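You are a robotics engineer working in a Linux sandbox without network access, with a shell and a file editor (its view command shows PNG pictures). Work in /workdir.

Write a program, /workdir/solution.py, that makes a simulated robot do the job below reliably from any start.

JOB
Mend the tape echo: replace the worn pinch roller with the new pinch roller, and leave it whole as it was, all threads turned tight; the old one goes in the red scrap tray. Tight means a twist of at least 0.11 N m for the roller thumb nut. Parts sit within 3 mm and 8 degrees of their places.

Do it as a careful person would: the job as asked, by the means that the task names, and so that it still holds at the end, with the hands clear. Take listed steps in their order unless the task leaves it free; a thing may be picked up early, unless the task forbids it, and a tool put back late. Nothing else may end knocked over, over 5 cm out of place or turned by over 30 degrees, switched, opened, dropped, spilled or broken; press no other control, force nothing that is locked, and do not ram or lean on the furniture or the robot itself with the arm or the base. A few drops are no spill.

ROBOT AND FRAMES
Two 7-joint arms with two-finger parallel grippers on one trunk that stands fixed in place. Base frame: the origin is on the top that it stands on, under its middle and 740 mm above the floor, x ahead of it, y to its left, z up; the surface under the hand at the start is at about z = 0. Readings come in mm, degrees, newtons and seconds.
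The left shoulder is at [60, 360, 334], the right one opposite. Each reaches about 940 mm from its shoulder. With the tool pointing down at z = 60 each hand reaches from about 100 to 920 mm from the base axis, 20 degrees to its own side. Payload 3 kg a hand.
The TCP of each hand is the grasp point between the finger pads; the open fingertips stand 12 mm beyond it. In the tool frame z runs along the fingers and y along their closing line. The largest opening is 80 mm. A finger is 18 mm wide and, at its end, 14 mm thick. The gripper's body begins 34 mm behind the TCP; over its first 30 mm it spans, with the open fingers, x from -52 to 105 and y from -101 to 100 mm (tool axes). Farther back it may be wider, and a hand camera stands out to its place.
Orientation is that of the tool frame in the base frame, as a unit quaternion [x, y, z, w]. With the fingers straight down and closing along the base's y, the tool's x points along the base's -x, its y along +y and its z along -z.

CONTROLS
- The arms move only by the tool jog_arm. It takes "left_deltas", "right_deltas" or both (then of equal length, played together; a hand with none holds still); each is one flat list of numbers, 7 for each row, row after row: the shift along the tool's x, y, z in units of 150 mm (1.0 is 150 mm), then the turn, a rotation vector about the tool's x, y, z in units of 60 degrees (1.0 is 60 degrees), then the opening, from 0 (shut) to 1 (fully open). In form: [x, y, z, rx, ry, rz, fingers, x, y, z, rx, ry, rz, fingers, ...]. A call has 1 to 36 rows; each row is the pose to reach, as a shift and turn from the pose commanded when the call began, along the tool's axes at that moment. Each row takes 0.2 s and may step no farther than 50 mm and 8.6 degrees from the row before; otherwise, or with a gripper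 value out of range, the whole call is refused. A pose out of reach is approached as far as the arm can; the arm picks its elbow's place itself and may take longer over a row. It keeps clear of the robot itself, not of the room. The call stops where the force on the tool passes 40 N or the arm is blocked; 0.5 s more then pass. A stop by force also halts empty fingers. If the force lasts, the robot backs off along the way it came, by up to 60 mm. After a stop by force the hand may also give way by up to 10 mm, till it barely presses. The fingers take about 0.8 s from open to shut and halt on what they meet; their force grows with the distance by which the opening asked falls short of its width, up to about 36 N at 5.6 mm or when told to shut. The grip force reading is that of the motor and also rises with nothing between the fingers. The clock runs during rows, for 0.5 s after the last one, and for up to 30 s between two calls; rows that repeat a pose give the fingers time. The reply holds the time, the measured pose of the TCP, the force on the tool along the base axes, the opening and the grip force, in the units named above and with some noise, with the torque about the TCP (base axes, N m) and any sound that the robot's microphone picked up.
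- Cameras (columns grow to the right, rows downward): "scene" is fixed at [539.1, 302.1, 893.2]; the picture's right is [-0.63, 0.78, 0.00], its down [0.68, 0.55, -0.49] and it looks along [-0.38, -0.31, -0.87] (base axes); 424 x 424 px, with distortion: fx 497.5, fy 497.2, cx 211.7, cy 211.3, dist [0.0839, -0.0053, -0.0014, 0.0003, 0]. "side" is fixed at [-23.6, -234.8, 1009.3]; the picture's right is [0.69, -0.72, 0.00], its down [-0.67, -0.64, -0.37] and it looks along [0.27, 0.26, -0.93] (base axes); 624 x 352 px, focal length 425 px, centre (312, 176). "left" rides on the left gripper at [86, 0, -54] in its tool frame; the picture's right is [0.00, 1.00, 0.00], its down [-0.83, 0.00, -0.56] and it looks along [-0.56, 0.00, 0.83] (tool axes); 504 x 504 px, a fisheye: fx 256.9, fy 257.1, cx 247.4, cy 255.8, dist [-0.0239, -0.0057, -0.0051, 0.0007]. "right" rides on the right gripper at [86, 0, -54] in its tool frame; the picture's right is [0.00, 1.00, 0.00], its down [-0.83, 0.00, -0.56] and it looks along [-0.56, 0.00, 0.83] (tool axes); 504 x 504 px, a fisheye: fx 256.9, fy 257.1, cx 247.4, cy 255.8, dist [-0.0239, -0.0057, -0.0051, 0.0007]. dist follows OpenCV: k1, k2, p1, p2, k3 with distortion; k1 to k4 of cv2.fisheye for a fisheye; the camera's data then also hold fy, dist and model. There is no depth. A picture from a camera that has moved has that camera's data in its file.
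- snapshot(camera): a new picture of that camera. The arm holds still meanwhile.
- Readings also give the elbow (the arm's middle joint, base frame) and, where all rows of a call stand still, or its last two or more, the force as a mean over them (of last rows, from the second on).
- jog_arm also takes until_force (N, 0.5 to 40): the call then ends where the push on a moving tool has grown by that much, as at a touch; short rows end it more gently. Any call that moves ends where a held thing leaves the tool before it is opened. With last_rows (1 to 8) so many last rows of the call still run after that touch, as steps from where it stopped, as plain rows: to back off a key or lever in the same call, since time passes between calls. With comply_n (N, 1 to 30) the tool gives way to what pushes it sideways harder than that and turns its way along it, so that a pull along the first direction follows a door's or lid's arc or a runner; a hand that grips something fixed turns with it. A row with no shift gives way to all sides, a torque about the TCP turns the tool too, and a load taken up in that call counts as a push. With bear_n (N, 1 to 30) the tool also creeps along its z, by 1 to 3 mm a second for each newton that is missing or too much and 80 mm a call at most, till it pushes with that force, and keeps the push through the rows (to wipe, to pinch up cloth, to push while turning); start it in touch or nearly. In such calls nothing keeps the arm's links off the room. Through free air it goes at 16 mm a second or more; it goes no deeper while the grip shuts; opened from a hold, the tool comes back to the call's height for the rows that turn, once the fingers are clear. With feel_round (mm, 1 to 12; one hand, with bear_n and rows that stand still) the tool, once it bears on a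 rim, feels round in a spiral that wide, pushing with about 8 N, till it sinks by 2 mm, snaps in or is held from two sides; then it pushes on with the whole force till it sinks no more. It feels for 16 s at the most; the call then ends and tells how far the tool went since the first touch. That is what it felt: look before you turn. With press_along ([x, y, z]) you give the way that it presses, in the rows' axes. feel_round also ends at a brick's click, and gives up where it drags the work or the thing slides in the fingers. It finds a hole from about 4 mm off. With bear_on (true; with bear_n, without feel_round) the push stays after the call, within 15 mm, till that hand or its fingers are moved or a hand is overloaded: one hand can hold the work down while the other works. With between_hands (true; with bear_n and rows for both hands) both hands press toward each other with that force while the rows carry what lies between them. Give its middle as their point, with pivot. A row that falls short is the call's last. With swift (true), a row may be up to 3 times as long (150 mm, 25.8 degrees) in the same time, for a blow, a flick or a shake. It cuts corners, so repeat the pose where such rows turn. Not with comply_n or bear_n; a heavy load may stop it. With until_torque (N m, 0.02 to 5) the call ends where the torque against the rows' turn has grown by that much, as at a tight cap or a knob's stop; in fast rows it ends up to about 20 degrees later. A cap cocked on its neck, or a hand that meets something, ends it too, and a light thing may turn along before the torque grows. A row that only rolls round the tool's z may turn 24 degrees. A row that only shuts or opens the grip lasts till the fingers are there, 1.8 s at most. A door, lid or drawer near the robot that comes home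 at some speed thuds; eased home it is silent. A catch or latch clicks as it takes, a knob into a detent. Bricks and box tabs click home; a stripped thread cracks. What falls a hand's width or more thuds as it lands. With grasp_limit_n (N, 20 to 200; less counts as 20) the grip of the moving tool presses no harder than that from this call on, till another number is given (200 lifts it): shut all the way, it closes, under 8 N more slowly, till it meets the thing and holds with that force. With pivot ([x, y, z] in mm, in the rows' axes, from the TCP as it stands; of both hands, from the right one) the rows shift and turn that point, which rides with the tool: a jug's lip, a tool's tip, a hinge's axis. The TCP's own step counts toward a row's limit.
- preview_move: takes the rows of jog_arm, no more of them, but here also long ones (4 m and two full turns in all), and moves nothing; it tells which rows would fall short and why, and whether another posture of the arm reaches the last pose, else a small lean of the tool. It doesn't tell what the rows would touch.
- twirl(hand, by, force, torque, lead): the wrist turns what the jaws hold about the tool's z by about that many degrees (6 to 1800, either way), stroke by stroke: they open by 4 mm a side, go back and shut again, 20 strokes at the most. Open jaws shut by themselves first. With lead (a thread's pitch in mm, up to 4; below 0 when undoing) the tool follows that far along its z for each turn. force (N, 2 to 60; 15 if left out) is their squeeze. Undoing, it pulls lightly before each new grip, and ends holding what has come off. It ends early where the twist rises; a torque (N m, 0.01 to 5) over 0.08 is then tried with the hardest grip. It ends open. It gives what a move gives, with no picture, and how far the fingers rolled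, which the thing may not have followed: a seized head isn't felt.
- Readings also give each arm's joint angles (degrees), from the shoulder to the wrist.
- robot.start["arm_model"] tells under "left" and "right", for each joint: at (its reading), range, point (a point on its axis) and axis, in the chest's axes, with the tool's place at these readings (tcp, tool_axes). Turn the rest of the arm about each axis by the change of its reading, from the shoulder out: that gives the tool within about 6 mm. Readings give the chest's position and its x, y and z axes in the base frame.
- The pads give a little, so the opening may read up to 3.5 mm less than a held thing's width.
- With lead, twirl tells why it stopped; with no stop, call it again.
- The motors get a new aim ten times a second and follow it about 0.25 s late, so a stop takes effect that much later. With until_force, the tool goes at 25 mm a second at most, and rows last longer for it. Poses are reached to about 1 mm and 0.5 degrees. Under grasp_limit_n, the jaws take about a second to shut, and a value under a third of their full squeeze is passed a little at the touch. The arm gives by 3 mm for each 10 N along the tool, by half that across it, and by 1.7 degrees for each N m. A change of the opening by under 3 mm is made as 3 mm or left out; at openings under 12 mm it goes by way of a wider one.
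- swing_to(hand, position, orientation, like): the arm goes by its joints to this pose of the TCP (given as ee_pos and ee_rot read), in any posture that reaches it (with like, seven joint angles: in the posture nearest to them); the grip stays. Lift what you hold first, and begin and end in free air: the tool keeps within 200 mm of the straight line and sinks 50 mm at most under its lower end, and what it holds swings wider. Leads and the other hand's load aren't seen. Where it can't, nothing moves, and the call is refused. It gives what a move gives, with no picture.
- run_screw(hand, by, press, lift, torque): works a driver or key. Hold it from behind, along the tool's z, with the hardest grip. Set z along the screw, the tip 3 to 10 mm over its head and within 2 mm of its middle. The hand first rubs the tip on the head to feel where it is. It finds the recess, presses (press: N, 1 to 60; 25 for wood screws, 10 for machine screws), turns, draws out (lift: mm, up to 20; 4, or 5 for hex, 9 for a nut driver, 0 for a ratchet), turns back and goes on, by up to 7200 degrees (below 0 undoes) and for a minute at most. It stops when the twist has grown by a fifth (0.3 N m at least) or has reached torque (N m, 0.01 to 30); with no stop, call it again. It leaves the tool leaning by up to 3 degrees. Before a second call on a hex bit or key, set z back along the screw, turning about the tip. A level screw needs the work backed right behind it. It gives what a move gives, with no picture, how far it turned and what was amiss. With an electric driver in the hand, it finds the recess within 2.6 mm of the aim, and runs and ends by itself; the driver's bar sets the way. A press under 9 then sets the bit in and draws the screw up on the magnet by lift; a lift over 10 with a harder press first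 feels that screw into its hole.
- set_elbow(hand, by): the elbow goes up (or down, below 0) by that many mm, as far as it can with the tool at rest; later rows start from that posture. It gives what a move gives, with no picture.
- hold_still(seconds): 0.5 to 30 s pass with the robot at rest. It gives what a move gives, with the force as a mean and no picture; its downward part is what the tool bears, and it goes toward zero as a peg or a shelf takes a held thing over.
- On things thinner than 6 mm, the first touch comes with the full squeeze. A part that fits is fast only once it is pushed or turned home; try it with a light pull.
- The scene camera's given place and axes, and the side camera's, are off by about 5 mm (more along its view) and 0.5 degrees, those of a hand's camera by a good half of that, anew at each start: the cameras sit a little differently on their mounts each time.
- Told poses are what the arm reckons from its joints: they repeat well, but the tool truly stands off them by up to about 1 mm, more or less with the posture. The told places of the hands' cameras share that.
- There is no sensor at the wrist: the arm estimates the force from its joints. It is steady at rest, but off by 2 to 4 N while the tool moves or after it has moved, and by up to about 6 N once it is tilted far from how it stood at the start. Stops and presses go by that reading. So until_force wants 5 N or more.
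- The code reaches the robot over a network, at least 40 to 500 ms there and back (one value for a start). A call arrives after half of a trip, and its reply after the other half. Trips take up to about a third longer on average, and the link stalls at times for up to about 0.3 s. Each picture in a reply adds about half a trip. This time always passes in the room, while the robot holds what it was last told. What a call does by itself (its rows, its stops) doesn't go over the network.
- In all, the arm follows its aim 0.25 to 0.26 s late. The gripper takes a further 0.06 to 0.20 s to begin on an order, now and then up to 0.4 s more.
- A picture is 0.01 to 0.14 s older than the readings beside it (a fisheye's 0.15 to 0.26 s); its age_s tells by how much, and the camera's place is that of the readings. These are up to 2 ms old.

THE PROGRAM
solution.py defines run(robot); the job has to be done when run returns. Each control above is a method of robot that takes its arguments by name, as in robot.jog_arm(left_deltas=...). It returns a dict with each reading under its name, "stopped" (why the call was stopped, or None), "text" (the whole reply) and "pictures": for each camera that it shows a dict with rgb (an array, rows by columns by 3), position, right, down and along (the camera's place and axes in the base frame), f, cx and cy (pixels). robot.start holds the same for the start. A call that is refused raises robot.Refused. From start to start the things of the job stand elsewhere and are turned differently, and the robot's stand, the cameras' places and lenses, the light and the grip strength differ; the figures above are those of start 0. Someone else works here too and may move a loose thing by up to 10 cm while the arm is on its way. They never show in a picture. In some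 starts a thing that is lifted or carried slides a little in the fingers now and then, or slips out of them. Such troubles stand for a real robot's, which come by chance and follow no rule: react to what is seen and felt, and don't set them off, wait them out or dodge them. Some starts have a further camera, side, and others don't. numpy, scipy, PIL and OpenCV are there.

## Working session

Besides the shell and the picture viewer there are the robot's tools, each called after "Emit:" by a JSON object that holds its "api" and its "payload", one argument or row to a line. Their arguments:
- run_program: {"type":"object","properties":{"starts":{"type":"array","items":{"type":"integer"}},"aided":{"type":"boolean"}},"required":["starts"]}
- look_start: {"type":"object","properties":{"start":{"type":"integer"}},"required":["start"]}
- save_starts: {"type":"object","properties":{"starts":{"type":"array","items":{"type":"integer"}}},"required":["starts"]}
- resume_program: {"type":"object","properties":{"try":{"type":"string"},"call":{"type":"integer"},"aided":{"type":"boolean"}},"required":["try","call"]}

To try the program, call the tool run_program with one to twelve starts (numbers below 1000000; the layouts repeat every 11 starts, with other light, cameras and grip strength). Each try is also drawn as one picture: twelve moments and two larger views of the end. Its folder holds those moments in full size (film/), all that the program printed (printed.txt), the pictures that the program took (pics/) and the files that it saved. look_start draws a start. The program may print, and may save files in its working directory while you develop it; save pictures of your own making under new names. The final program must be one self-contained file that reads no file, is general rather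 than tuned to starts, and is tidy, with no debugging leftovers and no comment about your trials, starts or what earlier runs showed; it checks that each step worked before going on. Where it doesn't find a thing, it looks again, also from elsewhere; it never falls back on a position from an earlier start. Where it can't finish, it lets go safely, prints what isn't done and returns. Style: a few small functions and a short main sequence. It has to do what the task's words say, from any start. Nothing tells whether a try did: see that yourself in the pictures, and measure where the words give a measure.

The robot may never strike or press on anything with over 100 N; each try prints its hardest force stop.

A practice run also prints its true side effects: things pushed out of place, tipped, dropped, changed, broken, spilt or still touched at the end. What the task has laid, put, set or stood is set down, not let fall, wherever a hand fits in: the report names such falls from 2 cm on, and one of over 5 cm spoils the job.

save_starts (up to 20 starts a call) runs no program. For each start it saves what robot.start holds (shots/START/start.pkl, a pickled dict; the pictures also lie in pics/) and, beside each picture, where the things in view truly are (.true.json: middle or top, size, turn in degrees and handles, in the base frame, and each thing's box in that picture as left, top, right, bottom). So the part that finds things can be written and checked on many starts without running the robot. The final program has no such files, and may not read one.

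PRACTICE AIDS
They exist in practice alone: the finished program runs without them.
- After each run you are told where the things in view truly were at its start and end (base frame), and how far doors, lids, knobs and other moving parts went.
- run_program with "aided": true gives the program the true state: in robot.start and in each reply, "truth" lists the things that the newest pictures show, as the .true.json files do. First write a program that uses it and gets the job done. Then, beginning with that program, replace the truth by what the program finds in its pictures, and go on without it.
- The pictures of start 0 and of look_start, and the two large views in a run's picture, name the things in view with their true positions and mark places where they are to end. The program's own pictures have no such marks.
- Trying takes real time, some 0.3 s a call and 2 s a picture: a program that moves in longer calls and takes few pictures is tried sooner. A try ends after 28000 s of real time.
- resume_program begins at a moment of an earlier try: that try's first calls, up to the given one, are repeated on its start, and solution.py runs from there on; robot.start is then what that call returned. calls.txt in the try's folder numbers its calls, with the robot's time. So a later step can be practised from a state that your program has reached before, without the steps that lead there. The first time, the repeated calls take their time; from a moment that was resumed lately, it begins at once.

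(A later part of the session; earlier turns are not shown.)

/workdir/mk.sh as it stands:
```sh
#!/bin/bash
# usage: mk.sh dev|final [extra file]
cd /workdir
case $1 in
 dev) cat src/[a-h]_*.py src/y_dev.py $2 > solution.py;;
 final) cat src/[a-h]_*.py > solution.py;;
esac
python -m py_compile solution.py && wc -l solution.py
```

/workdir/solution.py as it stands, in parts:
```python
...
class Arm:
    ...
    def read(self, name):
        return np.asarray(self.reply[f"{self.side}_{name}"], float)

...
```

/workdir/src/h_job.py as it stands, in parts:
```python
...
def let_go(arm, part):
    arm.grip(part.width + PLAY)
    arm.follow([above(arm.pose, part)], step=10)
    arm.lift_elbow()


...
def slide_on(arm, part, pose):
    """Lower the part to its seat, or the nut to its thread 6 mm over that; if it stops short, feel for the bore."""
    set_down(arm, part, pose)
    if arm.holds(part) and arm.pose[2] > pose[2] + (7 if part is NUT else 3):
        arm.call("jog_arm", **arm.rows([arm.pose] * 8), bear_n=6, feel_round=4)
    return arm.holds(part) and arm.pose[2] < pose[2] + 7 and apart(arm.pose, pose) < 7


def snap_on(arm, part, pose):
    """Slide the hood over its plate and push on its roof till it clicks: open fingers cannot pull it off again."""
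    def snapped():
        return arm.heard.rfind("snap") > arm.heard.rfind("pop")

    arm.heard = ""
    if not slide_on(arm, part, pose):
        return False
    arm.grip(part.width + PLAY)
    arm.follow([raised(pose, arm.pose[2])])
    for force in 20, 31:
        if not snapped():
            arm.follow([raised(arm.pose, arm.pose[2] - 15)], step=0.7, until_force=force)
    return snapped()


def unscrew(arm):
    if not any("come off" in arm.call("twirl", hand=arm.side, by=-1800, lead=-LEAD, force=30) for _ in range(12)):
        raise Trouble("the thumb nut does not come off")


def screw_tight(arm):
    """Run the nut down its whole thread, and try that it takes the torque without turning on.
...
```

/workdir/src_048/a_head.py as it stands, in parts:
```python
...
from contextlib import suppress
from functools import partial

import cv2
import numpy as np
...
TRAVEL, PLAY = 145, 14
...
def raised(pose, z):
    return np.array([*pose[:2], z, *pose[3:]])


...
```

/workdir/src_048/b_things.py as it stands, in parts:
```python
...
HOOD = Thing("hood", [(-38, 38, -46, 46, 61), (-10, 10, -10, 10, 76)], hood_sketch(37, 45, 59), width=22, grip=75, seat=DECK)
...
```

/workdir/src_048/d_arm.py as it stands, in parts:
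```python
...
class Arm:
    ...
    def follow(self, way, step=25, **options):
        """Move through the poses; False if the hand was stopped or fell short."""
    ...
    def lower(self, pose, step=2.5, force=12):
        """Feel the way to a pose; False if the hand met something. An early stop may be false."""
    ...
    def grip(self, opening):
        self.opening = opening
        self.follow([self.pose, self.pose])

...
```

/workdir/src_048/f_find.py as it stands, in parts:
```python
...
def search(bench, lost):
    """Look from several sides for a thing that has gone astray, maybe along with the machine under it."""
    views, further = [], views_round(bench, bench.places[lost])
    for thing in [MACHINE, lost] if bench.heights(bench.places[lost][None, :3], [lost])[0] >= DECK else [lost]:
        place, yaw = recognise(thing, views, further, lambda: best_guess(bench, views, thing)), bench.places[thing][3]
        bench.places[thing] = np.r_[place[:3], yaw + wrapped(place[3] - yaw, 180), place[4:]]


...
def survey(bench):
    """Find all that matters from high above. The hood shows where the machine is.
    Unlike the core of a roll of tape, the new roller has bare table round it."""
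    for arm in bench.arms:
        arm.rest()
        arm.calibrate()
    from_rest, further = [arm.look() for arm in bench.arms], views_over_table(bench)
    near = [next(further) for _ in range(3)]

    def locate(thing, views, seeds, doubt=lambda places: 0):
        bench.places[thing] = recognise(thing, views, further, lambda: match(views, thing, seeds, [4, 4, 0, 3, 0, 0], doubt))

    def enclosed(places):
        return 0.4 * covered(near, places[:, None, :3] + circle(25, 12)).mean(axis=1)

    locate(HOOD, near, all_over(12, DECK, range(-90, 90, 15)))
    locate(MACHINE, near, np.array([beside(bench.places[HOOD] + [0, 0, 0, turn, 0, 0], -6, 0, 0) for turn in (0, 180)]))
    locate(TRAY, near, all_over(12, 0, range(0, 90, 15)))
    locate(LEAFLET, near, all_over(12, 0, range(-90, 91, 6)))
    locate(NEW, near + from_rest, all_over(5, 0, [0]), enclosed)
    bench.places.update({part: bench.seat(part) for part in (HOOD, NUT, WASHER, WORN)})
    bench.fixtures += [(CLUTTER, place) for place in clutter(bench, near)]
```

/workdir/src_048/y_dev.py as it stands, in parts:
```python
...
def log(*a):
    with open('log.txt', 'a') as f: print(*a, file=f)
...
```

```bash
cd /workdir && for s in 184 160 173; do echo "=== $s"; grep -v "^      [TM]" runs/051_start$s/log.txt | grep -B3 -A2 "passed its" | sed 's/ q \[[^]]*\]//' | cut -c1-260; done
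```

```text
=== 184
68 t331 deliver>put>travel jog_a l {'left_deltas': 6} [323.7  18.7 100.2] y27.9 p0.2 op 26.4 g 36.7 F [-2.3, -0.8, -1.0]  
69 t332 deliver>put>travel jog_a l {'left_deltas': 1} [323.4  18.7 100.3] y27.8 p0.2 op 26.4 g 37.1 F [-2.1, -0.9, -1.2]  
70 t333 deliver>put>travel jog_a l {'left_deltas': 1} [324.   19.  100.2] y27.8 p0.0 op 26.4 g 37.0 F [-2.6, 0.8, -0.2]  
71 t336 deliver>put>set_down>lower jog_a l {'left_deltas': 16, 'until_force': 6} [323.1  17.8  86.6] y27.8 p0.0 op 26.4 g 36.9 F [-1.8, 1.6, 1.1]  stopped in row 12 (left hand): the force on the tool passed its limit at 40 N (the readings are from after the st
72 t338 deliver>let_go>grip jog_a l {'left_deltas': 2} [323.2  17.9  86.2] y27.8 p0.1 op 40.4 g 0.1 F [-0.9, 0.8, 1.0]  
73 t339 deliver>let_go jog_a l {'left_deltas': 3} [322.7  18.4 108.6] y27.8 p0.1 op 40.4 g 0.0 F [-0.4, 0.8, -0.8]  
--
136 snap left put>aimed>find>find ('find', 'tape echo', array([223.1, -29.3,   0. , -17.3,   0. ,   0. ]), array([223.1, -29.3,   0. , -17.3,   0. ,   0. ]))
137 t485 deliver>put>travel jog_a l {'left_deltas': 1} [222.6 -29.1 138.5] y-3.9 p0.2 op 25.8 g 37.2 F [0.3, 2.0, 0.0]  
138 t486 deliver>put>travel jog_a l {'left_deltas': 2} [223.4 -29.8 137.4] y-3.9 p0.0 op 25.8 g 37.1 F [0.9, 2.7, -0.1]  
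139 t492 put>slide_on>set_down>lower jog_a l {'left_deltas': 22, 'until_force': 6} [223.4 -29.3 106.3] y-4.0 p0.0 op 25.8 g 36.7 F [0.8, 1.9, 1.2]  stopped in row 22 (left hand): the force on the tool passed its limit at 40 N (the readings are from after the s
140 t494 deliver>let_go>grip jog_a l {'left_deltas': 2} [223.5 -29.3 106.2] y-4.0 p0.0 op 39.8 g 0.1 F [0.7, 2.3, 0.3]  
141 t495 deliver>let_go jog_a l {'left_deltas': 3} [223.8 -29.2 128.2] y-4.0 p-0.2 op 39.8 g 0.1 F [1.0, 0.2, 1.3]  
--
190 t754 snap_on>slide_on>set_down>lower jog_a l {'left_deltas': 8, 'until_force': 6} [232.9 -31.5 139. ] y164.1 p-0.3 op 21.2 g 36.9 F [0.5, 1.4, 3.5]  stopped in row 2 (left hand): the force on the tool changed by as much as was asked; the commanded pose now
191 t756 deliver>put>snap_on>grip jog_a l {'left_deltas': 2} [233.  -30.8 138.9] y164.1 p0.1 op 36.2 g 0.0 F [-0.2, 0.8, 1.7]  
192 t757 deliver>put>snap_on jog_a l {'left_deltas': 1} [233.  -30.8 138.9] y164.1 p0.1 op 36.2 g 0.1 F [-0.2, 0.7, 1.7]  
193 t761 deliver>put>snap_on jog_a l {'left_deltas': 22, 'until_force': 20} [232.7 -32.6 133.5] y164.1 p0.4 op 36.2 g 0.0 F [-1.3, -0.2, 1.2] {'heard': 'snap'} stopped in row 16 (left hand): the force on the tool passed its limit at 44 N (the readings are from
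194 t762 deliver>let_go>grip jog_a l {'left_deltas': 2} [232.9 -32.5 133.7] y164.3 p0.3 op 36.2 g 0.2 F [-1.0, -0.1, 1.1]  
195 t764 deliver>let_go jog_a l {'left_deltas': 3} [233.4 -32.7 163.1] y164.3 p0.2 op 36.2 g 0.2 F [-0.2, 0.7, 0.3]  
=== 160
211 t767 snap_on>slide_on>set_down>lower jog_a l {'left_deltas': 7, 'until_force': 6} [187.1 -47.9 138.7] y175.8 p-0.5 op 21.2 g 29.3 F [-0.8, -0.2, -0.4]  stopped in row 3 (left hand): the force on the tool changed by as much as was asked; the commanded pose 
212 t768 deliver>put>snap_on>grip jog_a l {'left_deltas': 2} [187.1 -47.9 138.7] y175.8 p-0.5 op 36.3 g 0.0 F [-0.7, -0.7, -0.7]  
213 t769 deliver>put>snap_on jog_a l {'left_deltas': 1} [187.1 -47.9 138.5] y175.8 p0.2 op 36.3 g 0.1 F [-1.9, -1.2, 1.1]  
214 t773 deliver>put>snap_on jog_a l {'left_deltas': 22, 'until_force': 20} [187.6 -48.2 133.6] y176.2 p0.6 op 36.3 g 0.0 F [-2.1, 0.9, 0.0] {'heard': 'snap'} stopped in row 15 (left hand): the force on the tool passed its limit at 45 N (the readings are from 
215 t774 deliver>let_go>grip jog_a l {'left_deltas': 2} [187.9 -48.2 133.6] y176.2 p0.5 op 36.3 g 0.1 F [-2.0, 0.2, -0.5]  
216 t775 deliver>let_go jog_a l {'left_deltas': 3} [188.  -48.4 162.5] y176.2 p0.5 op 36.3 g 0.0 F [-3.1, -2.5, -2.3]  
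=== 173
162 snap left put>aimed>find>find ('find', 'tape echo', array([224.8, -29.8,   0. , -17.3,   0. ,   0. ]), array([224.8, -29.8,   0. , -17.3,   0. ,   0. ]))
163 t478 deliver>put>travel jog_a l {'left_deltas': 1} [224.8 -29.5 138.2] y-3.8 p0.2 op 26.2 g 34.3 F [2.3, -0.4, 1.9]  
164 t479 deliver>put>travel jog_a l {'left_deltas': 2} [224.7 -29.6 138.2] y-3.9 p0.2 op 26.2 g 33.8 F [2.4, -0.5, 2.0]  
165 t484 put>slide_on>set_down>lower jog_a l {'left_deltas': 22, 'until_force': 6} [225.  -29.9 106.5] y-3.9 p-0.3 op 26.2 g 34.2 F [2.1, -1.3, 3.4]  stopped in row 22 (left hand): the force on the tool passed its limit at 40 N (the readings are from after the
166 t485 deliver>let_go>grip jog_a l {'left_deltas': 2} [225.  -29.9 106.4] y-3.9 p-0.3 op 40.3 g 0.0 F [1.9, -1.1, 2.9]  
167 t486 deliver>let_go jog_a l {'left_deltas': 3} [225.6 -29.9 128.3] y-3.9 p-0.5 op 40.3 g 0.0 F [0.8, -2.6, 2.5]  
--
216 t732 snap_on>slide_on>set_down>lower jog_a l {'left_deltas': 7, 'until_force': 6} [231.3 -31.8 138.7] y164.4 p-0.0 op 21.1 g 34.0 F [-0.6, 0.9, 2.1]  stopped in row 2 (left hand): the force on the tool changed by as much as was asked; the commanded pose no
217 t734 deliver>put>snap_on>grip jog_a l {'left_deltas': 2} [231.3 -31.8 138.6] y164.4 p-0.0 op 36.2 g 0.0 F [0.1, 0.4, 1.5]  
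218 t734 deliver>put>snap_on jog_a l {'left_deltas': 1} [231.4 -31.7 138.6] y163.9 p-0.0 op 36.2 g 0.0 F [-0.3, 0.4, 1.6]  
219 t738 deliver>put>snap_on jog_a l {'left_deltas': 22, 'until_force': 20} [231.4 -32.8 133.5] y163.9 p0.1 op 36.2 g 0.1 F [0.7, -0.2, 0.4] {'heard': 'snap'} stopped in row 14 (left hand): the force on the tool passed its limit at 52 N (the readings are from 
220 t739 deliver>let_go>grip jog_a l {'left_deltas': 2} [231.4 -32.8 133.5] y163.9 p0.0 op 36.2 g 0.2 F [0.8, -0.6, 0.3]  
221 t740 deliver>let_go jog_a l {'left_deltas': 3} [230.9 -32.3 162.5] y163.9 p0.0 op 36.2 g 0.2 F [1.3, 0.4, 0.6]  
```

```bash
cd /workdir && python - <<'EOF'
p='src/f_find.py'; s=open(p).read()
s=s.replace('near = [next(further) for _ in range(3)]','near = list(islice(further, 3))')
open(p,'w').write(s)
p='src/a_head.py'; s=open(p).read()
s=s.replace('from functools import partial\n','from functools import partial\nfrom itertools import islice\n')
open(p,'w').write(s)
EOF
./mk.sh final && rm -rf src_052 && cp -r src src_052 && cp solution.py tmp/final_052.py && diff tmp/final_048.py solution.py
python - <<'EOF'
import ast,re
src=open('/workdir/solution.py').read(); t=ast.parse(src)
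names=[n.name for n in ast.walk(t) if isinstance(n,(ast.FunctionDef,ast.ClassDef))]
names+=[x.id for n in t.body if isinstance(n,ast.Assign) for tg in n.targets for x in ast.walk(tg) if isinstance(x,ast.Name)]
names+=[a.asname or a.name for n in t.body if isinstance(n,(ast.Import,ast.ImportFrom)) for a in n.names]
print('used once only:',[n for n in names if len(re.findall(r'\b'+n+r'\b',src))<2])
print([l for l in src.splitlines() if re.search(r'open\(|truth|print\(|pickle|sleep',l)])
EOF
```

```text
935 solution.py
10a11
> from itertools import islice
579c580
<     near = [next(further) for _ in range(3)]
---
>     near = list(islice(further, 3))
847c848
<     if not any("come off" in arm.call("twirl", hand=arm.side, by=-1800, lead=-LEAD, force=30) for _ in range(6)):
---
>     if not any("come off" in arm.call("twirl", hand=arm.side, by=-1800, lead=-LEAD, force=30) for _ in range(12)):
863c864
<     return (any(tighten(1800) for _ in range(4)) and sum(rolled) > 4 * 360
---
>     return (any(tighten(1800) for _ in range(10)) and sum(rolled) > 4 * 360
used once only: ['run']
['        print(f"Stopped: {why}. Not done: {\', \'.join(step[0] for step in steps)}.")']
```

Emit:
{"api": "run_program", "payload": {
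  "starts": [189,190,191,192,193,194,195,196,197,198,199,200],
  "aided": false
}}

```text
start 189: the program ran to its end; ended at 759 s after 222 calls; force stops 0; side effects: none; picture: runs/052_start189/film.png
truly, at the start (base frame, mm): tape echo middle [271.0, 105.0, 55.0], turned -84.0 degrees; new pinch roller middle [116.0, 8.0, 8.0], turned -71.0 degrees; green roller hood middle [262.0, 39.0, 101.0], turned -84.0 degrees; red scrap tray inside top [246.0, 380.0, 4.0], turned -91.0 degrees; tape echo leaflet middle [513.0, 77.0, 133.0], turned -89.0 degrees; pen pot middle [510.0, 520.0, 49.0], turned -71.0 degrees; insulating tape middle [330.0, 600.0, 10.0], turned -76.0 degrees; red scrap tray middle [246.0, 380.0, 18.0], turned -91.0 degrees; duct tape middle [520.0, -330.0, 24.0], turned -105.0 degrees
truly, at the end (base frame, mm): tape echo middle [271.0, 105.0, 55.0], turned -84.0 degrees; new pinch roller middle [256.0, 38.0, 84.0], turned -83.0 degrees; green roller hood middle [262.0, 39.0, 101.0], turned -84.0 degrees; worn pinch roller middle [249.0, 378.0, 12.0], turned -76.0 degrees; red scrap tray inside top [246.0, 380.0, 4.0], turned -91.0 degrees

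start 190: the program ran to its end; ended at 799 s after 236 calls; force stops 0; side effects: none; picture: runs/052_start190/film.png
truly, at the start (base frame, mm): tape echo middle [288.0, -97.0, 55.0], turned -119.0 degrees; new pinch roller middle [431.0, -325.0, 8.0], turned -70.0 degrees; green roller hood middle [243.0, -147.0, 101.0], turned -119.0 degrees; red scrap tray inside top [278.0, 183.0, 4.0], turned -74.0 degrees; tape echo leaflet middle [599.0, -102.0, 133.0], turned -96.0 degrees; duct tape middle [570.0, -530.0, 24.0], turned -105.0 degrees; enamel mug middle [400.0, -600.0, 40.0], turned -102.0 degrees; pen pot middle [560.0, 320.0, 49.0], turned -71.0 degrees
truly, at the end (base frame, mm): tape echo middle [288.0, -97.0, 55.0], turned -119.0 degrees; new pinch roller middle [237.0, -144.0, 84.0], turned -71.0 degrees; green roller hood middle [242.0, -146.0, 101.0], turned -119.0 degrees; worn pinch roller middle [282.0, 185.0, 12.0], turned -119.0 degrees; red scrap tray inside top [278.0, 184.0, 4.0], turned -74.0 degrees

start 191: the program ran to its end; ended at 746 s after 224 calls; force stops 0; side effects: none; picture: runs/052_start191/film.png
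truly, at the start (base frame, mm): tape echo middle [270.0, 69.0, 55.0], turned -75.0 degrees; new pinch roller middle [172.0, -266.0, 8.0], turned -114.0 degrees; green roller hood middle [272.0, 2.0, 101.0], turned -75.0 degrees; red scrap tray inside top [254.0, 391.0, 4.0], turned -103.0 degrees; tape echo leaflet middle [590.0, 159.0, 133.0], turned -85.0 degrees; pen pot middle [560.0, 520.0, 49.0], turned -71.0 degrees; duct tape middle [570.0, -330.0, 24.0], turned -105.0 degrees; red scrap tray middle [254.0, 391.0, 18.0], turned -103.0 degrees; insulating tape middle [380.0, 600.0, 10.0], turned -76.0 degrees
truly, at the end (base frame, mm): tape echo middle [270.0, 69.0, 55.0], turned -75.0 degrees; new pinch roller middle [266.0, 0.0, 84.0], turned -114.0 degrees; white roller washer middle [266.0, 0.0, 96.0], turned -66.0 degrees; roller thumb nut middle [266.0, 0.0, 107.0], turned 108.0 degrees; green roller hood middle [272.0, 2.0, 101.0], turned -75.0 degrees; worn pinch roller middle [256.0, 390.0, 12.0], turned -75.0 degrees; red scrap tray inside top [255.0, 392.0, 4.0], turned -103.0 degrees

start 192: the program ran to its end; ended at 854 s after 239 calls; force stops 0; side effects: none; picture: runs/052_start192/film.png
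truly, at the start (base frame, mm): tape echo middle [223.0, -35.0, 55.0], turned -92.0 degrees; new pinch roller middle [294.0, -244.0, 8.0], turned -51.0 degrees; green roller hood middle [204.0, -100.0, 101.0], turned -92.0 degrees; red scrap tray inside top [247.0, 264.0, 4.0], turned -108.0 degrees; tape echo leaflet middle [483.0, -48.0, 133.0], turned -94.0 degrees; duct tape middle [570.0, -430.0, 24.0], turned -105.0 degrees; enamel mug middle [400.0, -500.0, 40.0], turned -102.0 degrees; pen pot middle [560.0, 420.0, 49.0], turned -71.0 degrees
truly, at the end (base frame, mm): tape echo middle [222.0, -36.0, 55.0], turned -92.0 degrees; new pinch roller middle [198.0, -100.0, 84.0], turned -31.0 degrees; green roller hood middle [204.0, -100.0, 101.0], turned -92.0 degrees; worn pinch roller middle [251.0, 264.0, 12.0], turned -92.0 degrees; red scrap tray inside top [248.0, 265.0, 4.0], turned -108.0 degrees

start 193: the program ran to its end; ended at 1019 s after 321 calls; force stops 1, the hardest at 48 N; side effects: none; picture: runs/052_start193/film.png
truly, at the start (base frame, mm): tape echo middle [214.0, 14.0, 55.0], turned -100.0 degrees; new pinch roller middle [250.0, -244.0, 8.0], turned -177.0 degrees; green roller hood middle [187.0, -48.0, 101.0], turned -100.0 degrees; red scrap tray inside top [211.0, 255.0, 4.0], turned -102.0 degrees; pen pot middle [560.0, 420.0, 49.0], turned -71.0 degrees; tape echo leaflet middle [509.0, -64.0, 133.0], turned -104.0 degrees; duct tape middle [570.0, -430.0, 24.0], turned -105.0 degrees; enamel mug middle [400.0, -500.0, 40.0], turned -102.0 degrees
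truly, at the end (base frame, mm): tape echo middle [214.0, 14.0, 55.0], turned -100.0 degrees; new pinch roller middle [180.0, -46.0, 84.0], turned -170.0 degrees; green roller hood middle [187.0, -48.0, 101.0], turned -100.0 degrees; worn pinch roller middle [212.0, 260.0, 12.0], turned -99.0 degrees; red scrap tray inside top [211.0, 256.0, 4.0], turned -102.0 degrees

start 194: the program ran to its end; ended at 768 s after 218 calls; force stops 1, the hardest at 40 N; side effects: none; picture: runs/052_start194/film.png
truly, at the start (base frame, mm): tape echo middle [294.0, -243.0, 55.0], turned -85.0 degrees; new pinch roller middle [206.0, -556.0, 8.0], turned 21.0 degrees; green roller hood middle [283.0, -310.0, 101.0], turned -85.0 degrees; red scrap tray inside top [187.0, -2.0, 4.0], turned -63.0 degrees; tape echo leaflet middle [596.0, -281.0, 133.0], turned -90.0 degrees; enamel mug middle [400.0, -700.0, 40.0], turned -102.0 degrees; duct tape middle [570.0, -630.0, 24.0], turned -105.0 degrees; pen pot middle [560.0, 220.0, 49.0], turned -71.0 degrees
truly, at the end (base frame, mm): tape echo middle [294.0, -243.0, 55.0], turned -85.0 degrees; new pinch roller middle [278.0, -310.0, 84.0], turned 35.0 degrees; green roller hood middle [283.0, -310.0, 101.0], turned -85.0 degrees; worn pinch roller middle [189.0, -2.0, 12.0], turned -89.0 degrees; red scrap tray inside top [187.0, -2.0, 4.0], turned -63.0 degrees

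start 195: the program ran to its end; ended at 774 s after 229 calls; force stops 1, the hardest at 73 N; side effects: none; picture: runs/052_start195/film.png
truly, at the start (base frame, mm): tape echo middle [265.0, 26.0, 55.0], turned -107.0 degrees; new pinch roller middle [381.0, -255.0, 8.0], turned -75.0 degrees; green roller hood middle [231.0, -31.0, 101.0], turned -107.0 degrees; red scrap tray inside top [246.0, 323.0, 4.0], turned -127.0 degrees; duct tape middle [570.0, -380.0, 24.0], turned -105.0 degrees; tape echo leaflet middle [561.0, 6.0, 133.0], turned -98.0 degrees; pen pot middle [560.0, 470.0, 49.0], turned -71.0 degrees; enamel mug middle [400.0, -450.0, 40.0], turned -102.0 degrees
truly, at the end (base frame, mm): tape echo middle [265.0, 26.0, 55.0], turned -107.0 degrees; new pinch roller middle [224.0, -29.0, 84.0], turned -75.0 degrees; green roller hood middle [231.0, -31.0, 101.0], turned -107.0 degrees; worn pinch roller middle [247.0, 324.0, 12.0], turned -105.0 degrees; red scrap tray inside top [247.0, 324.0, 4.0], turned -127.0 degrees

start 196: the program ran to its end; ended at 887 s after 218 calls; force stops 0; side effects: none; picture: runs/052_start196/film.png
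truly, at the start (base frame, mm): tape echo middle [284.0, -148.0, 55.0], turned -82.0 degrees; new pinch roller middle [121.0, -70.0, 8.0], turned 126.0 degrees; green roller hood middle [277.0, -215.0, 101.0], turned -82.0 degrees; red scrap tray inside top [93.0, 150.0, 4.0], turned -92.0 degrees; tape echo leaflet middle [542.0, -30.0, 133.0], turned -87.0 degrees; duct tape middle [520.0, -480.0, 24.0], turned -105.0 degrees; enamel mug middle [350.0, -550.0, 40.0], turned -102.0 degrees
truly, at the end (base frame, mm): tape echo middle [284.0, -148.0, 55.0], turned -82.0 degrees; new pinch roller middle [271.0, -216.0, 84.0], turned 126.0 degrees; green roller hood middle [277.0, -215.0, 101.0], turned -82.0 degrees; worn pinch roller middle [94.0, 152.0, 12.0], turned -83.0 degrees; red scrap tray inside top [93.0, 150.0, 4.0], turned -92.0 degrees

start 197: the program ran to its end; ended at 885 s after 272 calls; force stops 0; side effects: none; picture: runs/052_start197/film.png
truly, at the start (base frame, mm): tape echo middle [285.0, -99.0, 55.0], turned -68.0 degrees; new pinch roller middle [224.0, -381.0, 8.0], turned 20.0 degrees; green roller hood middle [294.0, -165.0, 101.0], turned -68.0 degrees; red scrap tray inside top [199.0, 195.0, 4.0], turned -103.0 degrees; tape echo leaflet middle [563.0, -184.0, 133.0], turned -88.0 degrees; duct tape middle [520.0, -530.0, 24.0], turned -105.0 degrees; enamel mug middle [350.0, -600.0, 40.0], turned -102.0 degrees; pen pot middle [510.0, 320.0, 49.0], turned -71.0 degrees
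truly, at the end (base frame, mm): tape echo middle [285.0, -99.0, 55.0], turned -68.0 degrees; new pinch roller middle [289.0, -167.0, 84.0], turned 18.0 degrees; green roller hood middle [294.0, -165.0, 101.0], turned -68.0 degrees; worn pinch roller middle [199.0, 197.0, 12.0], turned -69.0 degrees; red scrap tray inside top [199.0, 195.0, 4.0], turned -103.0 degrees

start 198: the program ran to its end; ended at 761 s after 219 calls; force stops 0; side effects: none; picture: runs/052_start198/film.png
truly, at the start (base frame, mm): tape echo middle [210.0, -76.0, 55.0], turned -102.0 degrees; new pinch roller middle [260.0, -285.0, 8.0], turned 143.0 degrees; green roller hood middle [181.0, -136.0, 101.0], turned -102.0 degrees; red scrap tray inside top [310.0, 207.0, 4.0], turned -76.0 degrees; tape echo leaflet middle [529.0, 24.0, 133.0], turned -91.0 degrees; duct tape middle [520.0, -480.0, 24.0], turned -105.0 degrees; enamel mug middle [350.0, -550.0, 40.0], turned -102.0 degrees
truly, at the end (base frame, mm): tape echo middle [210.0, -76.0, 55.0], turned -102.0 degrees; new pinch roller middle [175.0, -135.0, 84.0], turned 163.0 degrees; green roller hood middle [181.0, -136.0, 101.0], turned -102.0 degrees; worn pinch roller middle [311.0, 210.0, 12.0], turned -103.0 degrees; red scrap tray inside top [311.0, 207.0, 4.0], turned -76.0 degrees

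start 199: the program ran to its end; ended at 744 s after 200 calls; force stops 0; side effects: none; picture: runs/052_start199/film.png
truly, at the start (base frame, mm): tape echo middle [246.0, 23.0, 55.0], turned -74.0 degrees; new pinch roller middle [204.0, -281.0, 8.0], turned 53.0 degrees; green roller hood middle [248.0, -44.0, 101.0], turned -74.0 degrees; red scrap tray inside top [274.0, 339.0, 4.0], turned -102.0 degrees; tape echo leaflet middle [560.0, 70.0, 133.0], turned -89.0 degrees; duct tape middle [520.0, -380.0, 24.0], turned -105.0 degrees; pen pot middle [510.0, 470.0, 49.0], turned -71.0 degrees; enamel mug middle [350.0, -450.0, 40.0], turned -102.0 degrees
truly, at the end (base frame, mm): tape echo middle [246.0, 23.0, 55.0], turned -74.0 degrees; new pinch roller middle [242.0, -46.0, 84.0], turned 54.0 degrees; green roller hood middle [248.0, -44.0, 101.0], turned -74.0 degrees; worn pinch roller middle [274.0, 340.0, 12.0], turned -75.0 degrees; red scrap tray inside top [274.0, 340.0, 4.0], turned -102.0 degrees

start 200: the program ran to its end; ended at 738 s after 200 calls; force stops 0; side effects: none; picture: runs/052_start200/film.png
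truly, at the start (base frame, mm): tape echo middle [271.0, 105.0, 55.0], turned -84.0 degrees; new pinch roller middle [116.0, 8.0, 8.0], turned -71.0 degrees; green roller hood middle [262.0, 39.0, 101.0], turned -84.0 degrees; red scrap tray inside top [246.0, 380.0, 4.0], turned -91.0 degrees; pen pot middle [510.0, 520.0, 49.0], turned -71.0 degrees; tape echo leaflet middle [513.0, 77.0, 133.0], turned -89.0 degrees; insulating tape middle [330.0, 600.0, 10.0], turned -76.0 degrees; red scrap tray middle [246.0, 380.0, 18.0], turned -91.0 degrees
truly, at the end (base frame, mm): tape echo middle [271.0, 105.0, 55.0], turned -84.0 degrees; new pinch roller middle [256.0, 38.0, 84.0], turned -83.0 degrees; green roller hood middle [262.0, 39.0, 101.0], turned -84.0 degrees; worn pinch roller middle [247.0, 385.0, 12.0], turned -68.0 degrees; red scrap tray inside top [246.0, 380.0, 4.0], turned -91.0 degrees
```

```bash
cd /workdir && for d in runs/052_*; do echo "$d: printed=[$(cat $d/printed.txt | head -c 300)]"; done; for s in 193 195 192; do python - <<EOF
L=[l.split() for l in open('runs/052_start$s/calls.txt')]
print(''.join({'jog_arm':'.','swing_to':'S','snapshot':'o','twirl':'T','preview_move':'p','set_elbow':'E'}.get(l[3],'?') for l in L))
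EOF
done; tail -24 runs/052_start195/calls.txt | tr '\n' ';'
cat > solution.py <<'EOF'
def run(robot):
    r = robot.start
    print({k: r.get(k) for k in ("time", "stopped", "heard", "left_ee_pos", "right_ee_pos", "left_opening")})
EOF
```

```text
runs/052_start189: printed=[]
runs/052_start190: printed=[]
runs/052_start191: printed=[]
runs/052_start192: printed=[]
runs/052_start193: printed=[]
runs/052_start194: printed=[]
runs/052_start195: printed=[]
runs/052_start196: printed=[]
runs/052_start197: printed=[]
runs/052_start198: printed=[]
runs/052_start199: printed=[]
runs/052_start200: printed=[]
.So.Sooo.o.o.S.o.Sp....o............Eop...o...TTT........Eop...o...........Eop...o...........Eo.Sp....o.....o......Eo.Sp.....o.....o........Eop...o.....o......Eop...o.....o....T..T..T..T....Eop...o.......Ep...op..op..op...o.....op..op..op..o............Ep..op..op..op...o..........Eop...o.....op..op..op..o...........Eo.S
.So.Sooo.o.o.S.o.Sp....o...........Eop...o...TTT........Eop...o...........Eo.Sppp....o...........Eo.Sppppppppp....o.....o......Eo.Sp.....o.....o........Eop...o.....o......Eop...o.....o....T..T..T..T....Eop...o.....o..........Eo.S
.So.Sooo.o.o.S.o.Sp....o............Eop....o...TTT........Eop....o...........Eop...o...........Eo.Sp....o.....o......Eo.Sp.....o.....o.......Eop...o.....o.......Eop...o.....o....T..T..T..T....Eop.....op..op..op..op...o......o..........Eo.S
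206 725.4 s jog_arm;207 728.0 s jog_arm;208 732.1 s jog_arm;209 732.4 s snapshot;210 733.7 s jog_arm;211 736.9 s jog_arm;212 738.3 s jog_arm;213 740.2 s jog_arm;214 743.3 s jog_arm;215 743.5 s snapshot;216 744.8 s jog_arm;217 746.4 s jog_arm;218 751.5 s jog_arm;219 756.8 s jog_arm;220 758.1 s jog_arm;221 759.2 s jog_arm;222 760.1 s jog_arm;223 763.5 s jog_arm;224 764.6 s jog_arm;225 766.0 s jog_arm;226 767.0 s set_elbow;227 767.2 s snapshot;228 770.0 s jog_arm;229 774.4 s swing_to;
```

Emit:
{"api": "resume_program", "payload": {
  "try": "052_start195",
  "call": 223,
  "aided": true
}}

```text
start 195: the program ran to its end; ended at 764 s after 0 calls; force stops 1, the hardest at 73 N; side effects: echo hood is still touched; picture: runs/053_start195/film.png
truly, at the start (base frame, mm): tape echo middle [265.0, 26.0, 55.0], turned -107.0 degrees; new pinch roller middle [381.0, -255.0, 8.0], turned -75.0 degrees; green roller hood middle [231.0, -31.0, 101.0], turned -107.0 degrees; red scrap tray inside top [246.0, 323.0, 4.0], turned -127.0 degrees; duct tape middle [570.0, -380.0, 24.0], turned -105.0 degrees; tape echo leaflet middle [561.0, 6.0, 133.0], turned -98.0 degrees; pen pot middle [560.0, 470.0, 49.0], turned -71.0 degrees; enamel mug middle [400.0, -450.0, 40.0], turned -102.0 degrees
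truly, at the end (base frame, mm): tape echo middle [265.0, 26.0, 55.0], turned -107.0 degrees; new pinch roller middle [224.0, -29.0, 84.0], turned -75.0 degrees; green roller hood middle [231.0, -31.0, 101.0], turned -107.0 degrees; worn pinch roller middle [247.0, 324.0, 12.0], turned -105.0 degrees; red scrap tray inside top [247.0, 324.0, 4.0], turned -127.0 degrees; tape echo leaflet middle [561.0, 6.0, 133.0], turned -98.0 degrees; red scrap tray middle [247.0, 324.0, 18.0], turned -127.0 degrees
{'time': 763.5, 'stopped': 'stopped in row 13 (left hand): the force on the tool passed its limit at 73 N (the readings are from after the stop); the commanded pose is now the measured one', 'heard': 'snap', 'left_ee_pos': [229.9, -32.1, 133.6], 'right_ee_pos': [339.7, -388.9, 620.3], 'left_opening': 36.2}
```

```bash
cd /workdir && cat > tmp/res_snap.py <<'EOF'

import re
def run(robot):
    side = "left" if robot.start["left_opening"] < 40 else "right"
    arm = Arm(robot, side); arm.opening = HOOD.width + PLAY
    top = arm.pose.copy()
    def note():
        s = arm.reply["stopped"] or ""
        m = re.search(r"limit at (\d+)", s); row = re.search(r"row (\d+)", s)
        return "%s r%s z%.1f F%.0f %s" % (m.group(1) + "N" if m else "soft" if s else "none", row and row.group(1), arm.pose[2], arm.read("wrist_force")[2], arm.reply.get("heard", ""))
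    def reset():
        arm.grip(HOOD.width + PLAY); arm.follow([top]); arm.grip(0); arm.heard = ""
        arm.follow([raised(top, top[2] + 14)], step=2)
        h = arm.heard
        arm.lower(raised(top, top[2] - 9), step=1.5, force=6)
        return h
    def open_push(step, force=20):
        arm.grip(HOOD.width + PLAY); arm.follow([raised(top, top[2] - 2.5)])
        arm.follow([raised(top, top[2] - 15)], step=step, until_force=force)
    def grip_push(step, force=20):
        arm.follow([raised(arm.pose, arm.pose[2] - 10)], step=step, until_force=force)
    arm.grip(0)
    for name, f in [("open .7", lambda: open_push(.7)), ("open .3", lambda: open_push(.3)), ("grip .7", lambda: grip_push(.7)), ("grip .3", lambda: grip_push(.3))]:
        out = []
        for _ in range(6):
            arm.heard = ""; f(); n = note() + "|" + arm.heard
            out.append(n + "/" + reset())
        print(name, out)
EOF
./mk.sh dev tmp/res_snap.py
```

```text
1041 solution.py
```

Emit:
{"api": "resume_program", "payload": {
  "try": "052_start195",
  "call": 222,
  "aided": true
}}

```text
start 195: the program ran to its end; ended at 1114 s after 193 calls; force stops 2, the hardest at 73 N; side effects: echo hood is still touched; picture: runs/054_start195/film.png
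truly, at the start (base frame, mm): tape echo middle [265.0, 26.0, 55.0], turned -107.0 degrees; new pinch roller middle [381.0, -255.0, 8.0], turned -75.0 degrees; green roller hood middle [231.0, -31.0, 101.0], turned -107.0 degrees; red scrap tray inside top [246.0, 323.0, 4.0], turned -127.0 degrees; duct tape middle [570.0, -380.0, 24.0], turned -105.0 degrees; tape echo leaflet middle [561.0, 6.0, 133.0], turned -98.0 degrees; pen pot middle [560.0, 470.0, 49.0], turned -71.0 degrees; enamel mug middle [400.0, -450.0, 40.0], turned -102.0 degrees
truly, at the end (base frame, mm): tape echo middle [265.0, 26.0, 55.0], turned -107.0 degrees; new pinch roller middle [224.0, -29.0, 84.0], turned -75.0 degrees; green roller hood middle [231.0, -32.0, 102.0], turned -107.0 degrees; worn pinch roller middle [247.0, 324.0, 12.0], turned -105.0 degrees; red scrap tray inside top [247.0, 324.0, 4.0], turned -127.0 degrees; tape echo leaflet middle [561.0, 6.0, 133.0], turned -98.0 degrees; red scrap tray middle [247.0, 324.0, 18.0], turned -127.0 degrees
open .7 ['46N r9 z133.5 F2 snap|snap/pop', 'soft r9 z133.5 F1 snap|snap/pop', 'soft r10 z133.7 F0 snap|snap/pop', 'soft r9 z133.4 F2 snap|snap/pop', 'soft r9 z133.4 F2 snap|snap/pop', 'soft r10 z133.4 F2 snap|snap/pop']
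open .3 ['soft r18 z133.6 F0 snap|snap/pop', 'soft r22 z133.4 F-0 snap|snap/pop', '73N r20 z133.5 F2 snap|snap/pop', 'soft r20 z133.3 F2 snap|snap/pop', 'soft r20 z133.4 F4 snap|snap/pop', 'soft r21 z133.6 F2 snap|snap/pop']
grip .7 ['soft r8 z138.4 F1 snap|snap/pop', 'soft r8 z139.4 F-1 |/', 'soft r7 z136.4 F-1 snap|snap/pop', 'soft r8 z138.1 F-1 snap|snap/pop', 'soft r8 z138.7 F2 snap|snap/pop', 'soft r6 z138.1 F-1 snap|snap/pop']
grip .3 ['soft r17 z138.5 F-6 snap|snap/pop', 'soft r17 z138.5 F-1 snap|snap/pop', 'soft r13 z139.4 F1 |/', 'soft r17 z137.1 F-2 snap|snap/pop', 'soft r16 z138.6 F-3 snap|snap/pop', 'soft r16 z137.9 F-0 snap|snap/pop']
```

```bash
cd /workdir && python - <<'EOF'
p='src/h_job.py'; s=open(p).read()
a=s.index('def snap_on'); b=s.index('def unscrew')
s=s[:a]+'''def snap_on(arm, part, pose):
    """Slide the hood over its plate and push till it clicks: by its knob, so that the pads cushion the snap,
    or failing that on its roof, with open fingers that cannot pull it off again."""
    def snapped():
        return arm.heard.rfind("snap") > arm.heard.rfind("pop")

    def push():
        for force in 20, 31:
            if not snapped():
                arm.follow([raised(arm.pose, arm.pose[2] - 15)], step=0.7, until_force=force)

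    arm.heard = ""
    if not slide_on(arm, part, pose):
        return False
    push()
    arm.grip(part.width + PLAY)
    arm.follow([raised(pose, arm.pose[2])])
    push()
    return snapped()


'''+s[b:]
open(p,'w').write(s)
EOF
cat > tmp/res_snap.py <<'EOF'

import re
def run(robot):
    side = "left" if robot.start["left_opening"] < 40 else "right"
    arm = Arm(robot, side); arm.opening = HOOD.width + PLAY
    top = raised(arm.pose.copy(), 137)
    notes, call = [], arm.call
    def spy(control, **kw):
        s = call(control, **kw)
        if kw.get("until_force", 0) > 15 or "limit" in s or arm.reply.get("heard") or "feel_round" in kw:
            m = re.search(r"limit at (\d+)", s)
            notes.append("%s%s%s z%.0f %s" % ("G" if arm.opening == 0 else "O", kw.get("until_force", "f" if "feel_round" in kw else ""), " !!" + m.group(1) if m else "", arm.pose[2], arm.reply.get("heard", "")))
        return s
    arm.call = spy
    chance = np.random.default_rng(1)
    for i in range(COUNT):
        arm.follow([top]); arm.grip(0)
        arm.follow([raised(top, top[2] + 14)], step=2)
        pose = top + (i % 2) * np.r_[chance.normal(size=2) * 1.2, 0, chance.normal() * 1.2, 0]
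        arm.follow([raised(pose, top[2] + 14)])
        notes.clear()
        ok = snap_on(arm, HOOD, pose)
        print(int(ok), ",".join(notes), end=" | ")
        arm.grip(HOOD.width + PLAY)
    let_go(arm, HOOD)
COUNT = 40
EOF
./mk.sh dev tmp/res_snap.py; cat tmp/res_press.py | head -30
```

```text
1044 solution.py

def run(robot):
    robot = _Spy(robot); _RB.append(robot)
    arm = Arm(robot, "left"); arm.opening = 0
    home = arm.pose.copy(); pose = raised(home, 137)
    for off in [0, 0, 0, 0, 0], [2.5, 0, 0, 0, 0], [0, -3, 0, 0, 0], [-2, 2, 0, 2, 0], [0, 0, 0, 4, 0]:
        log('TRY', off)
        arm.follow([raised(pose + off, 152)])
        ok = snap_on(arm, HOOD, pose + off)
        log('RESULT', ok)
        if arm.opening:
            arm.follow([raised(arm.pose, 150)]); arm.follow([raised(pose, 150)]); arm.lower(pose); arm.grip(0)
        arm.follow([raised(arm.pose, 152)], step=5)
```

Emit:
{"api": "resume_program", "payload": {
  "try": "052_start195",
  "call": 222,
  "aided": true
}}

```text
start 195: the program ran to its end; ended at 1486 s after 414 calls; force stops 2, the hardest at 82 N; side effects: none; picture: runs/055_start195/film.png
truly, at the start (base frame, mm): tape echo middle [265.0, 26.0, 55.0], turned -107.0 degrees; new pinch roller middle [381.0, -255.0, 8.0], turned -75.0 degrees; green roller hood middle [231.0, -31.0, 101.0], turned -107.0 degrees; red scrap tray inside top [246.0, 323.0, 4.0], turned -127.0 degrees; duct tape middle [570.0, -380.0, 24.0], turned -105.0 degrees; tape echo leaflet middle [561.0, 6.0, 133.0], turned -98.0 degrees; pen pot middle [560.0, 470.0, 49.0], turned -71.0 degrees; enamel mug middle [400.0, -450.0, 40.0], turned -102.0 degrees
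truly, at the end (base frame, mm): tape echo middle [264.0, 26.0, 55.0], turned -107.0 degrees; green roller hood middle [230.0, -31.0, 101.0], turned -107.0 degrees; worn pinch roller middle [247.0, 324.0, 12.0], turned -105.0 degrees; red scrap tray inside top [247.0, 324.0, 4.0], turned -127.0 degrees; tape echo leaflet middle [561.0, 6.0, 133.0], turned -98.0 degrees; red scrap tray middle [247.0, 324.0, 18.0], turned -127.0 degrees
1 G20 z135 snap | 1 G20 z136 snap | 1 G20 z137 snap | 1 G20 z136 snap | 1 G20 z136 snap | 1 G20 z137 snap | 1 G20 z137 snap | 1 G20 z136 snap | 1 G20 z137 snap | 1 G20 z137 snap | 1 G20 z136 snap | 1 G20 z138 ,G31 !!66 z134 snap | 1 G20 z137 snap | 1 G20 z138 ,G31 z136 snap | 1 G20 z137 snap | 1 G20 z136 snap | 1 G20 z137 snap | 1 G20 z136 snap | 1 G20 z137 snap | 1 G20 z138 ,G31 z136 snap | 1 G20 z137 snap | 1 G20 z137 snap | 1 G20 z136 snap | 1 G20 z137 snap | 1 G20 z137 snap | 1 Gf z137 ,G20 z136 snap | 1 G20 z136 snap | 1 Gf z137 ,G20 z136 snap | 1 G20 z136 snap | 1 G20 z137 snap | 1 G20 z136 snap | 1 Gf z138 ,G20 z136 snap | 1 G20 z136 snap | 1 G20 z136 snap | 1 G20 z137 snap | 1 G20 z139 ,G31 z136 snap | 1 G20 z136 snap | 1 Gf z139 ,G20 z137 snap | 1 G20 z136 snap | 1 Gf z138 ,G20 z137 ,G31 z136 ,O20 !!82 z134 snap |
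```

```bash
cd /workdir && python - <<'EOF'
p='src/h_job.py'; s=open(p).read()
a=s.index('def snap_on'); b=s.index('def unscrew')
s=s[:a]+'''def snap_on(arm, part, pose):
    """Slide the hood over its plate and push till it clicks: by its knob, so that the pads cushion the snap,
    and as a last resort on its roof, with open fingers that cannot pull it off again."""
    arm.heard, wide = "", part.width + PLAY
    if not slide_on(arm, part, pose):
        return False
    for opening, force in (0, 19), (0, 23), (0, 27), (0, 31), (wide, 20), (wide, 31):
        arm.grip(opening)
        arm.follow([raised(arm.pose, arm.pose[2] - 15)], step=0.7, until_force=force)
        arm.grip(wide)
        if arm.heard.rfind("snap") > arm.heard.rfind("pop"):
            return True
        arm.follow([raised(pose, pose[2] + 3)])
    return False


'''+s[b:]
open(p,'w').write(s)
EOF
sed -i 's/print(int(ok), ",".join(notes), end=" | ")/print("" if ok else "FAIL", ",".join(notes).replace(" snap", "s").replace(" z1", "@"), end=" |")/' tmp/res_snap.py
./mk.sh dev tmp/res_snap.py
```

```text
1039 solution.py
```

Emit:
{"api": "resume_program", "payload": {
  "try": "052_start195",
  "call": 222,
  "aided": true
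}}

```text
start 195: the program ran to its end; ended at 1593 s after 488 calls; force stops 1, the hardest at 77 N; side effects: none; picture: runs/056_start195/film.png
truly, at the start (base frame, mm): tape echo middle [265.0, 26.0, 55.0], turned -107.0 degrees; new pinch roller middle [381.0, -255.0, 8.0], turned -75.0 degrees; green roller hood middle [231.0, -31.0, 101.0], turned -107.0 degrees; red scrap tray inside top [246.0, 323.0, 4.0], turned -127.0 degrees; duct tape middle [570.0, -380.0, 24.0], turned -105.0 degrees; tape echo leaflet middle [561.0, 6.0, 133.0], turned -98.0 degrees; pen pot middle [560.0, 470.0, 49.0], turned -71.0 degrees; enamel mug middle [400.0, -450.0, 40.0], turned -102.0 degrees
truly, at the end (base frame, mm): tape echo middle [263.0, 28.0, 55.0], turned -108.0 degrees; green roller hood middle [228.0, -29.0, 101.0], turned -108.0 degrees; worn pinch roller middle [247.0, 324.0, 12.0], turned -105.0 degrees; red scrap tray inside top [247.0, 324.0, 4.0], turned -127.0 degrees; tape echo leaflet middle [561.0, 6.0, 133.0], turned -98.0 degrees; red scrap tray middle [247.0, 324.0, 18.0], turned -127.0 degrees
 G19@35s | G19@36s | G19@38s | G19@37s | G19@36s | G19@37s | G19@37s | G19@37s | G19@36s | G19@36s | G19@37s | G19@36s | G19@37s | G19@38 ,G23@39 ,G27@39 ,G31@39 ,O20@33s | G19@38 ,G23@38s | G19@37s | G19@37s | G19@37s | G19@36s | G19@37s | G19@36s | G19@37s | G19@37s | G19@37s | G19@37s | Gf@38 ,G19@37 ,G23@38s | G19@36s | Gf@37 ,G19@35s | G19@37s | G19@37s | G19@36s | Gf@38 ,G19@38 ,G23@38s | G19@36s | Gf@38 ,G19@36s | G19@36s | Gf@38 ,G19@38 ,G23@39 ,G27@38 ,G31@38 ,O20@34 ,O31 !!77@34s | G19@36s | G19@38 ,G23@39 ,G27@39 ,G31@38 ,O20@34s | G19@37s | G19@38 ,G23@37 ,G27@38 ,G31@38 ,O20@33s |
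```

Emit:
{"api": "resume_program", "payload": {
  "try": "051_start160",
  "call": 213,
  "aided": true
}}

```text
start 160: the program ran to its end; ended at 1564 s after 455 calls; force stops 1, the hardest at 41 N; side effects: none; picture: runs/057_start160/film.png
truly, at the start (base frame, mm): tape echo middle [214.0, 14.0, 55.0], turned -100.0 degrees; new pinch roller middle [250.0, -244.0, 8.0], turned -177.0 degrees; green roller hood middle [187.0, -48.0, 101.0], turned -100.0 degrees; red scrap tray inside top [211.0, 255.0, 4.0], turned -102.0 degrees; tape echo leaflet middle [509.0, -64.0, 133.0], turned -104.0 degrees; duct tape middle [570.0, -430.0, 24.0], turned -105.0 degrees; pen pot middle [560.0, 420.0, 49.0], turned -71.0 degrees
truly, at the end (base frame, mm): tape echo middle [212.0, 15.0, 55.0], turned -101.0 degrees; new pinch roller middle [179.0, -45.0, 84.0], turned -171.0 degrees; green roller hood middle [184.0, -46.0, 101.0], turned -101.0 degrees; worn pinch roller middle [213.0, 261.0, 12.0], turned -100.0 degrees; red scrap tray inside top [211.0, 256.0, 4.0], turned -102.0 degrees; tape echo leaflet middle [509.0, -64.0, 133.0], turned -104.0 degrees; red scrap tray middle [211.0, 256.0, 18.0], turned -102.0 degrees
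 G19@36s | G19@38 ,G23@37s | G19@37s | G19@38 ,G23@38s | G19@38 ,G23@38s | G19@37s | G19@37s | G19@38s | G19@37s | G19@37s | G19@36s | G19@38 ,G23@38s | G19@37s | Gf@39 ,G19@36s | G19@37s | G19@36s | G19@37s | G19@36s | G19@37s | G19@36s | G19@36s | G19@37s | G19@37s | G19@37s | G19@37s | Gf@38 ,G19@36s | G19@37s | Gf@38 ,G19@37s | G19@38 ,G23@38s | G19@37s | G19@36s | Gf@38 ,G19@36s | G19@37s | Gf@37 ,G19@36s | G19@36s | Gf !!41@36s,G19@36  | G19@36s | Gf@37 ,G19@36s | G19@38 ,G23@39 ,G27@38s | Gf@38 ,G19@37 ,G23@39 ,G27@39 ,G31@39 ,O20@34s |
```

```bash
cd /workdir && grep -v "^      [TM]" runs/038_start162/log.txt | grep -E "^(187|188|189|190) " | cut -c1-170; sed -e 's/^COUNT = 40/COUNT = 16/' -e 's/^    chance = np.random.default_rng(1)/    chance = np.random.default_rng(1); arm.opening = 0; set_down(arm, HOOD, top); arm.grip(HOOD.width + PLAY)/' tmp/res_snap.py > tmp/res_snap2.py; ./mk.sh dev tmp/res_snap2.py
```

```text
187 t652 deliver>put>travel jog_a l {'left_deltas': 1} [228.  -30.8 201.7] y164.0 p0.1 op 21.1 g 40.7 F [0.5, -1.4, 0.7] q [   7  -17   61  149   23   41 -146]  
188 t654 deliver>put>travel jog_a l {'left_deltas': 4} [231.  -29.  202.3] y164.5 p0.1 op 21.1 g 40.8 F [-0.6, -0.4, 1.2] q [   7  -17   61  149   23   41 -146]  
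189 t659 put>snap_on>set_down>lower jog_a l {'left_deltas': 22, 'until_force': 6} [230.8 -29.1 169.6] y164.4 p-0.1 op 21.1 g 40.9 F [-0.1, -0.1, 3.2] q [   2  -10   66  1
190 t664 put>snap_on>set_down>lower jog_a l {'left_deltas': 22, 'until_force': 6} [231.3 -29.9 138.6] y164.4 p-0.1 op 21.1 g 41.3 F [0.4, -1.0, 3.9] q [  -4    3   69  15
1039 solution.py
```

Emit:
{"api": "resume_program", "payload": {
  "try": "038_start162",
  "call": 189,
  "aided": true
}}

```text
start 162: the program ran to its end; ended at 956 s after 189 calls; force stops 0; side effects: none; picture: runs/058_start162/film.png
truly, at the start (base frame, mm): tape echo middle [265.0, 26.0, 55.0], turned -107.0 degrees; new pinch roller middle [380.0, -255.0, 8.0], turned -75.0 degrees; green roller hood middle [231.0, -31.0, 101.0], turned -107.0 degrees; red scrap tray inside top [246.0, 323.0, 4.0], turned -127.0 degrees; pen pot middle [560.0, 470.0, 49.0], turned -71.0 degrees; tape echo leaflet middle [561.0, 6.0, 133.0], turned -98.0 degrees; duct tape middle [570.0, -380.0, 24.0], turned -105.0 degrees; enamel mug middle [400.0, -450.0, 40.0], turned -102.0 degrees
truly, at the end (base frame, mm): tape echo middle [264.0, 27.0, 55.0], turned -108.0 degrees; new pinch roller middle [223.0, -27.0, 84.0], turned -76.0 degrees; green roller hood middle [229.0, -30.0, 101.0], turned -108.0 degrees; worn pinch roller middle [245.0, 325.0, 12.0], turned -103.0 degrees; red scrap tray inside top [246.0, 323.0, 4.0], turned -127.0 degrees; tape echo leaflet middle [561.0, 6.0, 133.0], turned -98.0 degrees; red scrap tray middle [246.0, 323.0, 18.0], turned -127.0 degrees
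 G19@36 ,G23@38s | G19@38 ,G23@37s | G19@36s | G19@37s | G19@37s | G19@37s | G19@36s | Gf@38 ,G19@38 ,G23@36s | G19@37s | G19@37s | G19@38s | Gf@38 ,G19@38 ,G23@38s | G19@38 ,G23@38s | G19@37s | G19@38s | G19@37s |
```

```bash
cd /workdir && ./mk.sh final && rm -rf src_059 && cp -r src src_059 && cp solution.py tmp/final_059.py && awk 'length>135' solution.py | wc -l && grep -c "_Spy\|log(" solution.py
```

```text
935 solution.py
0
1
```

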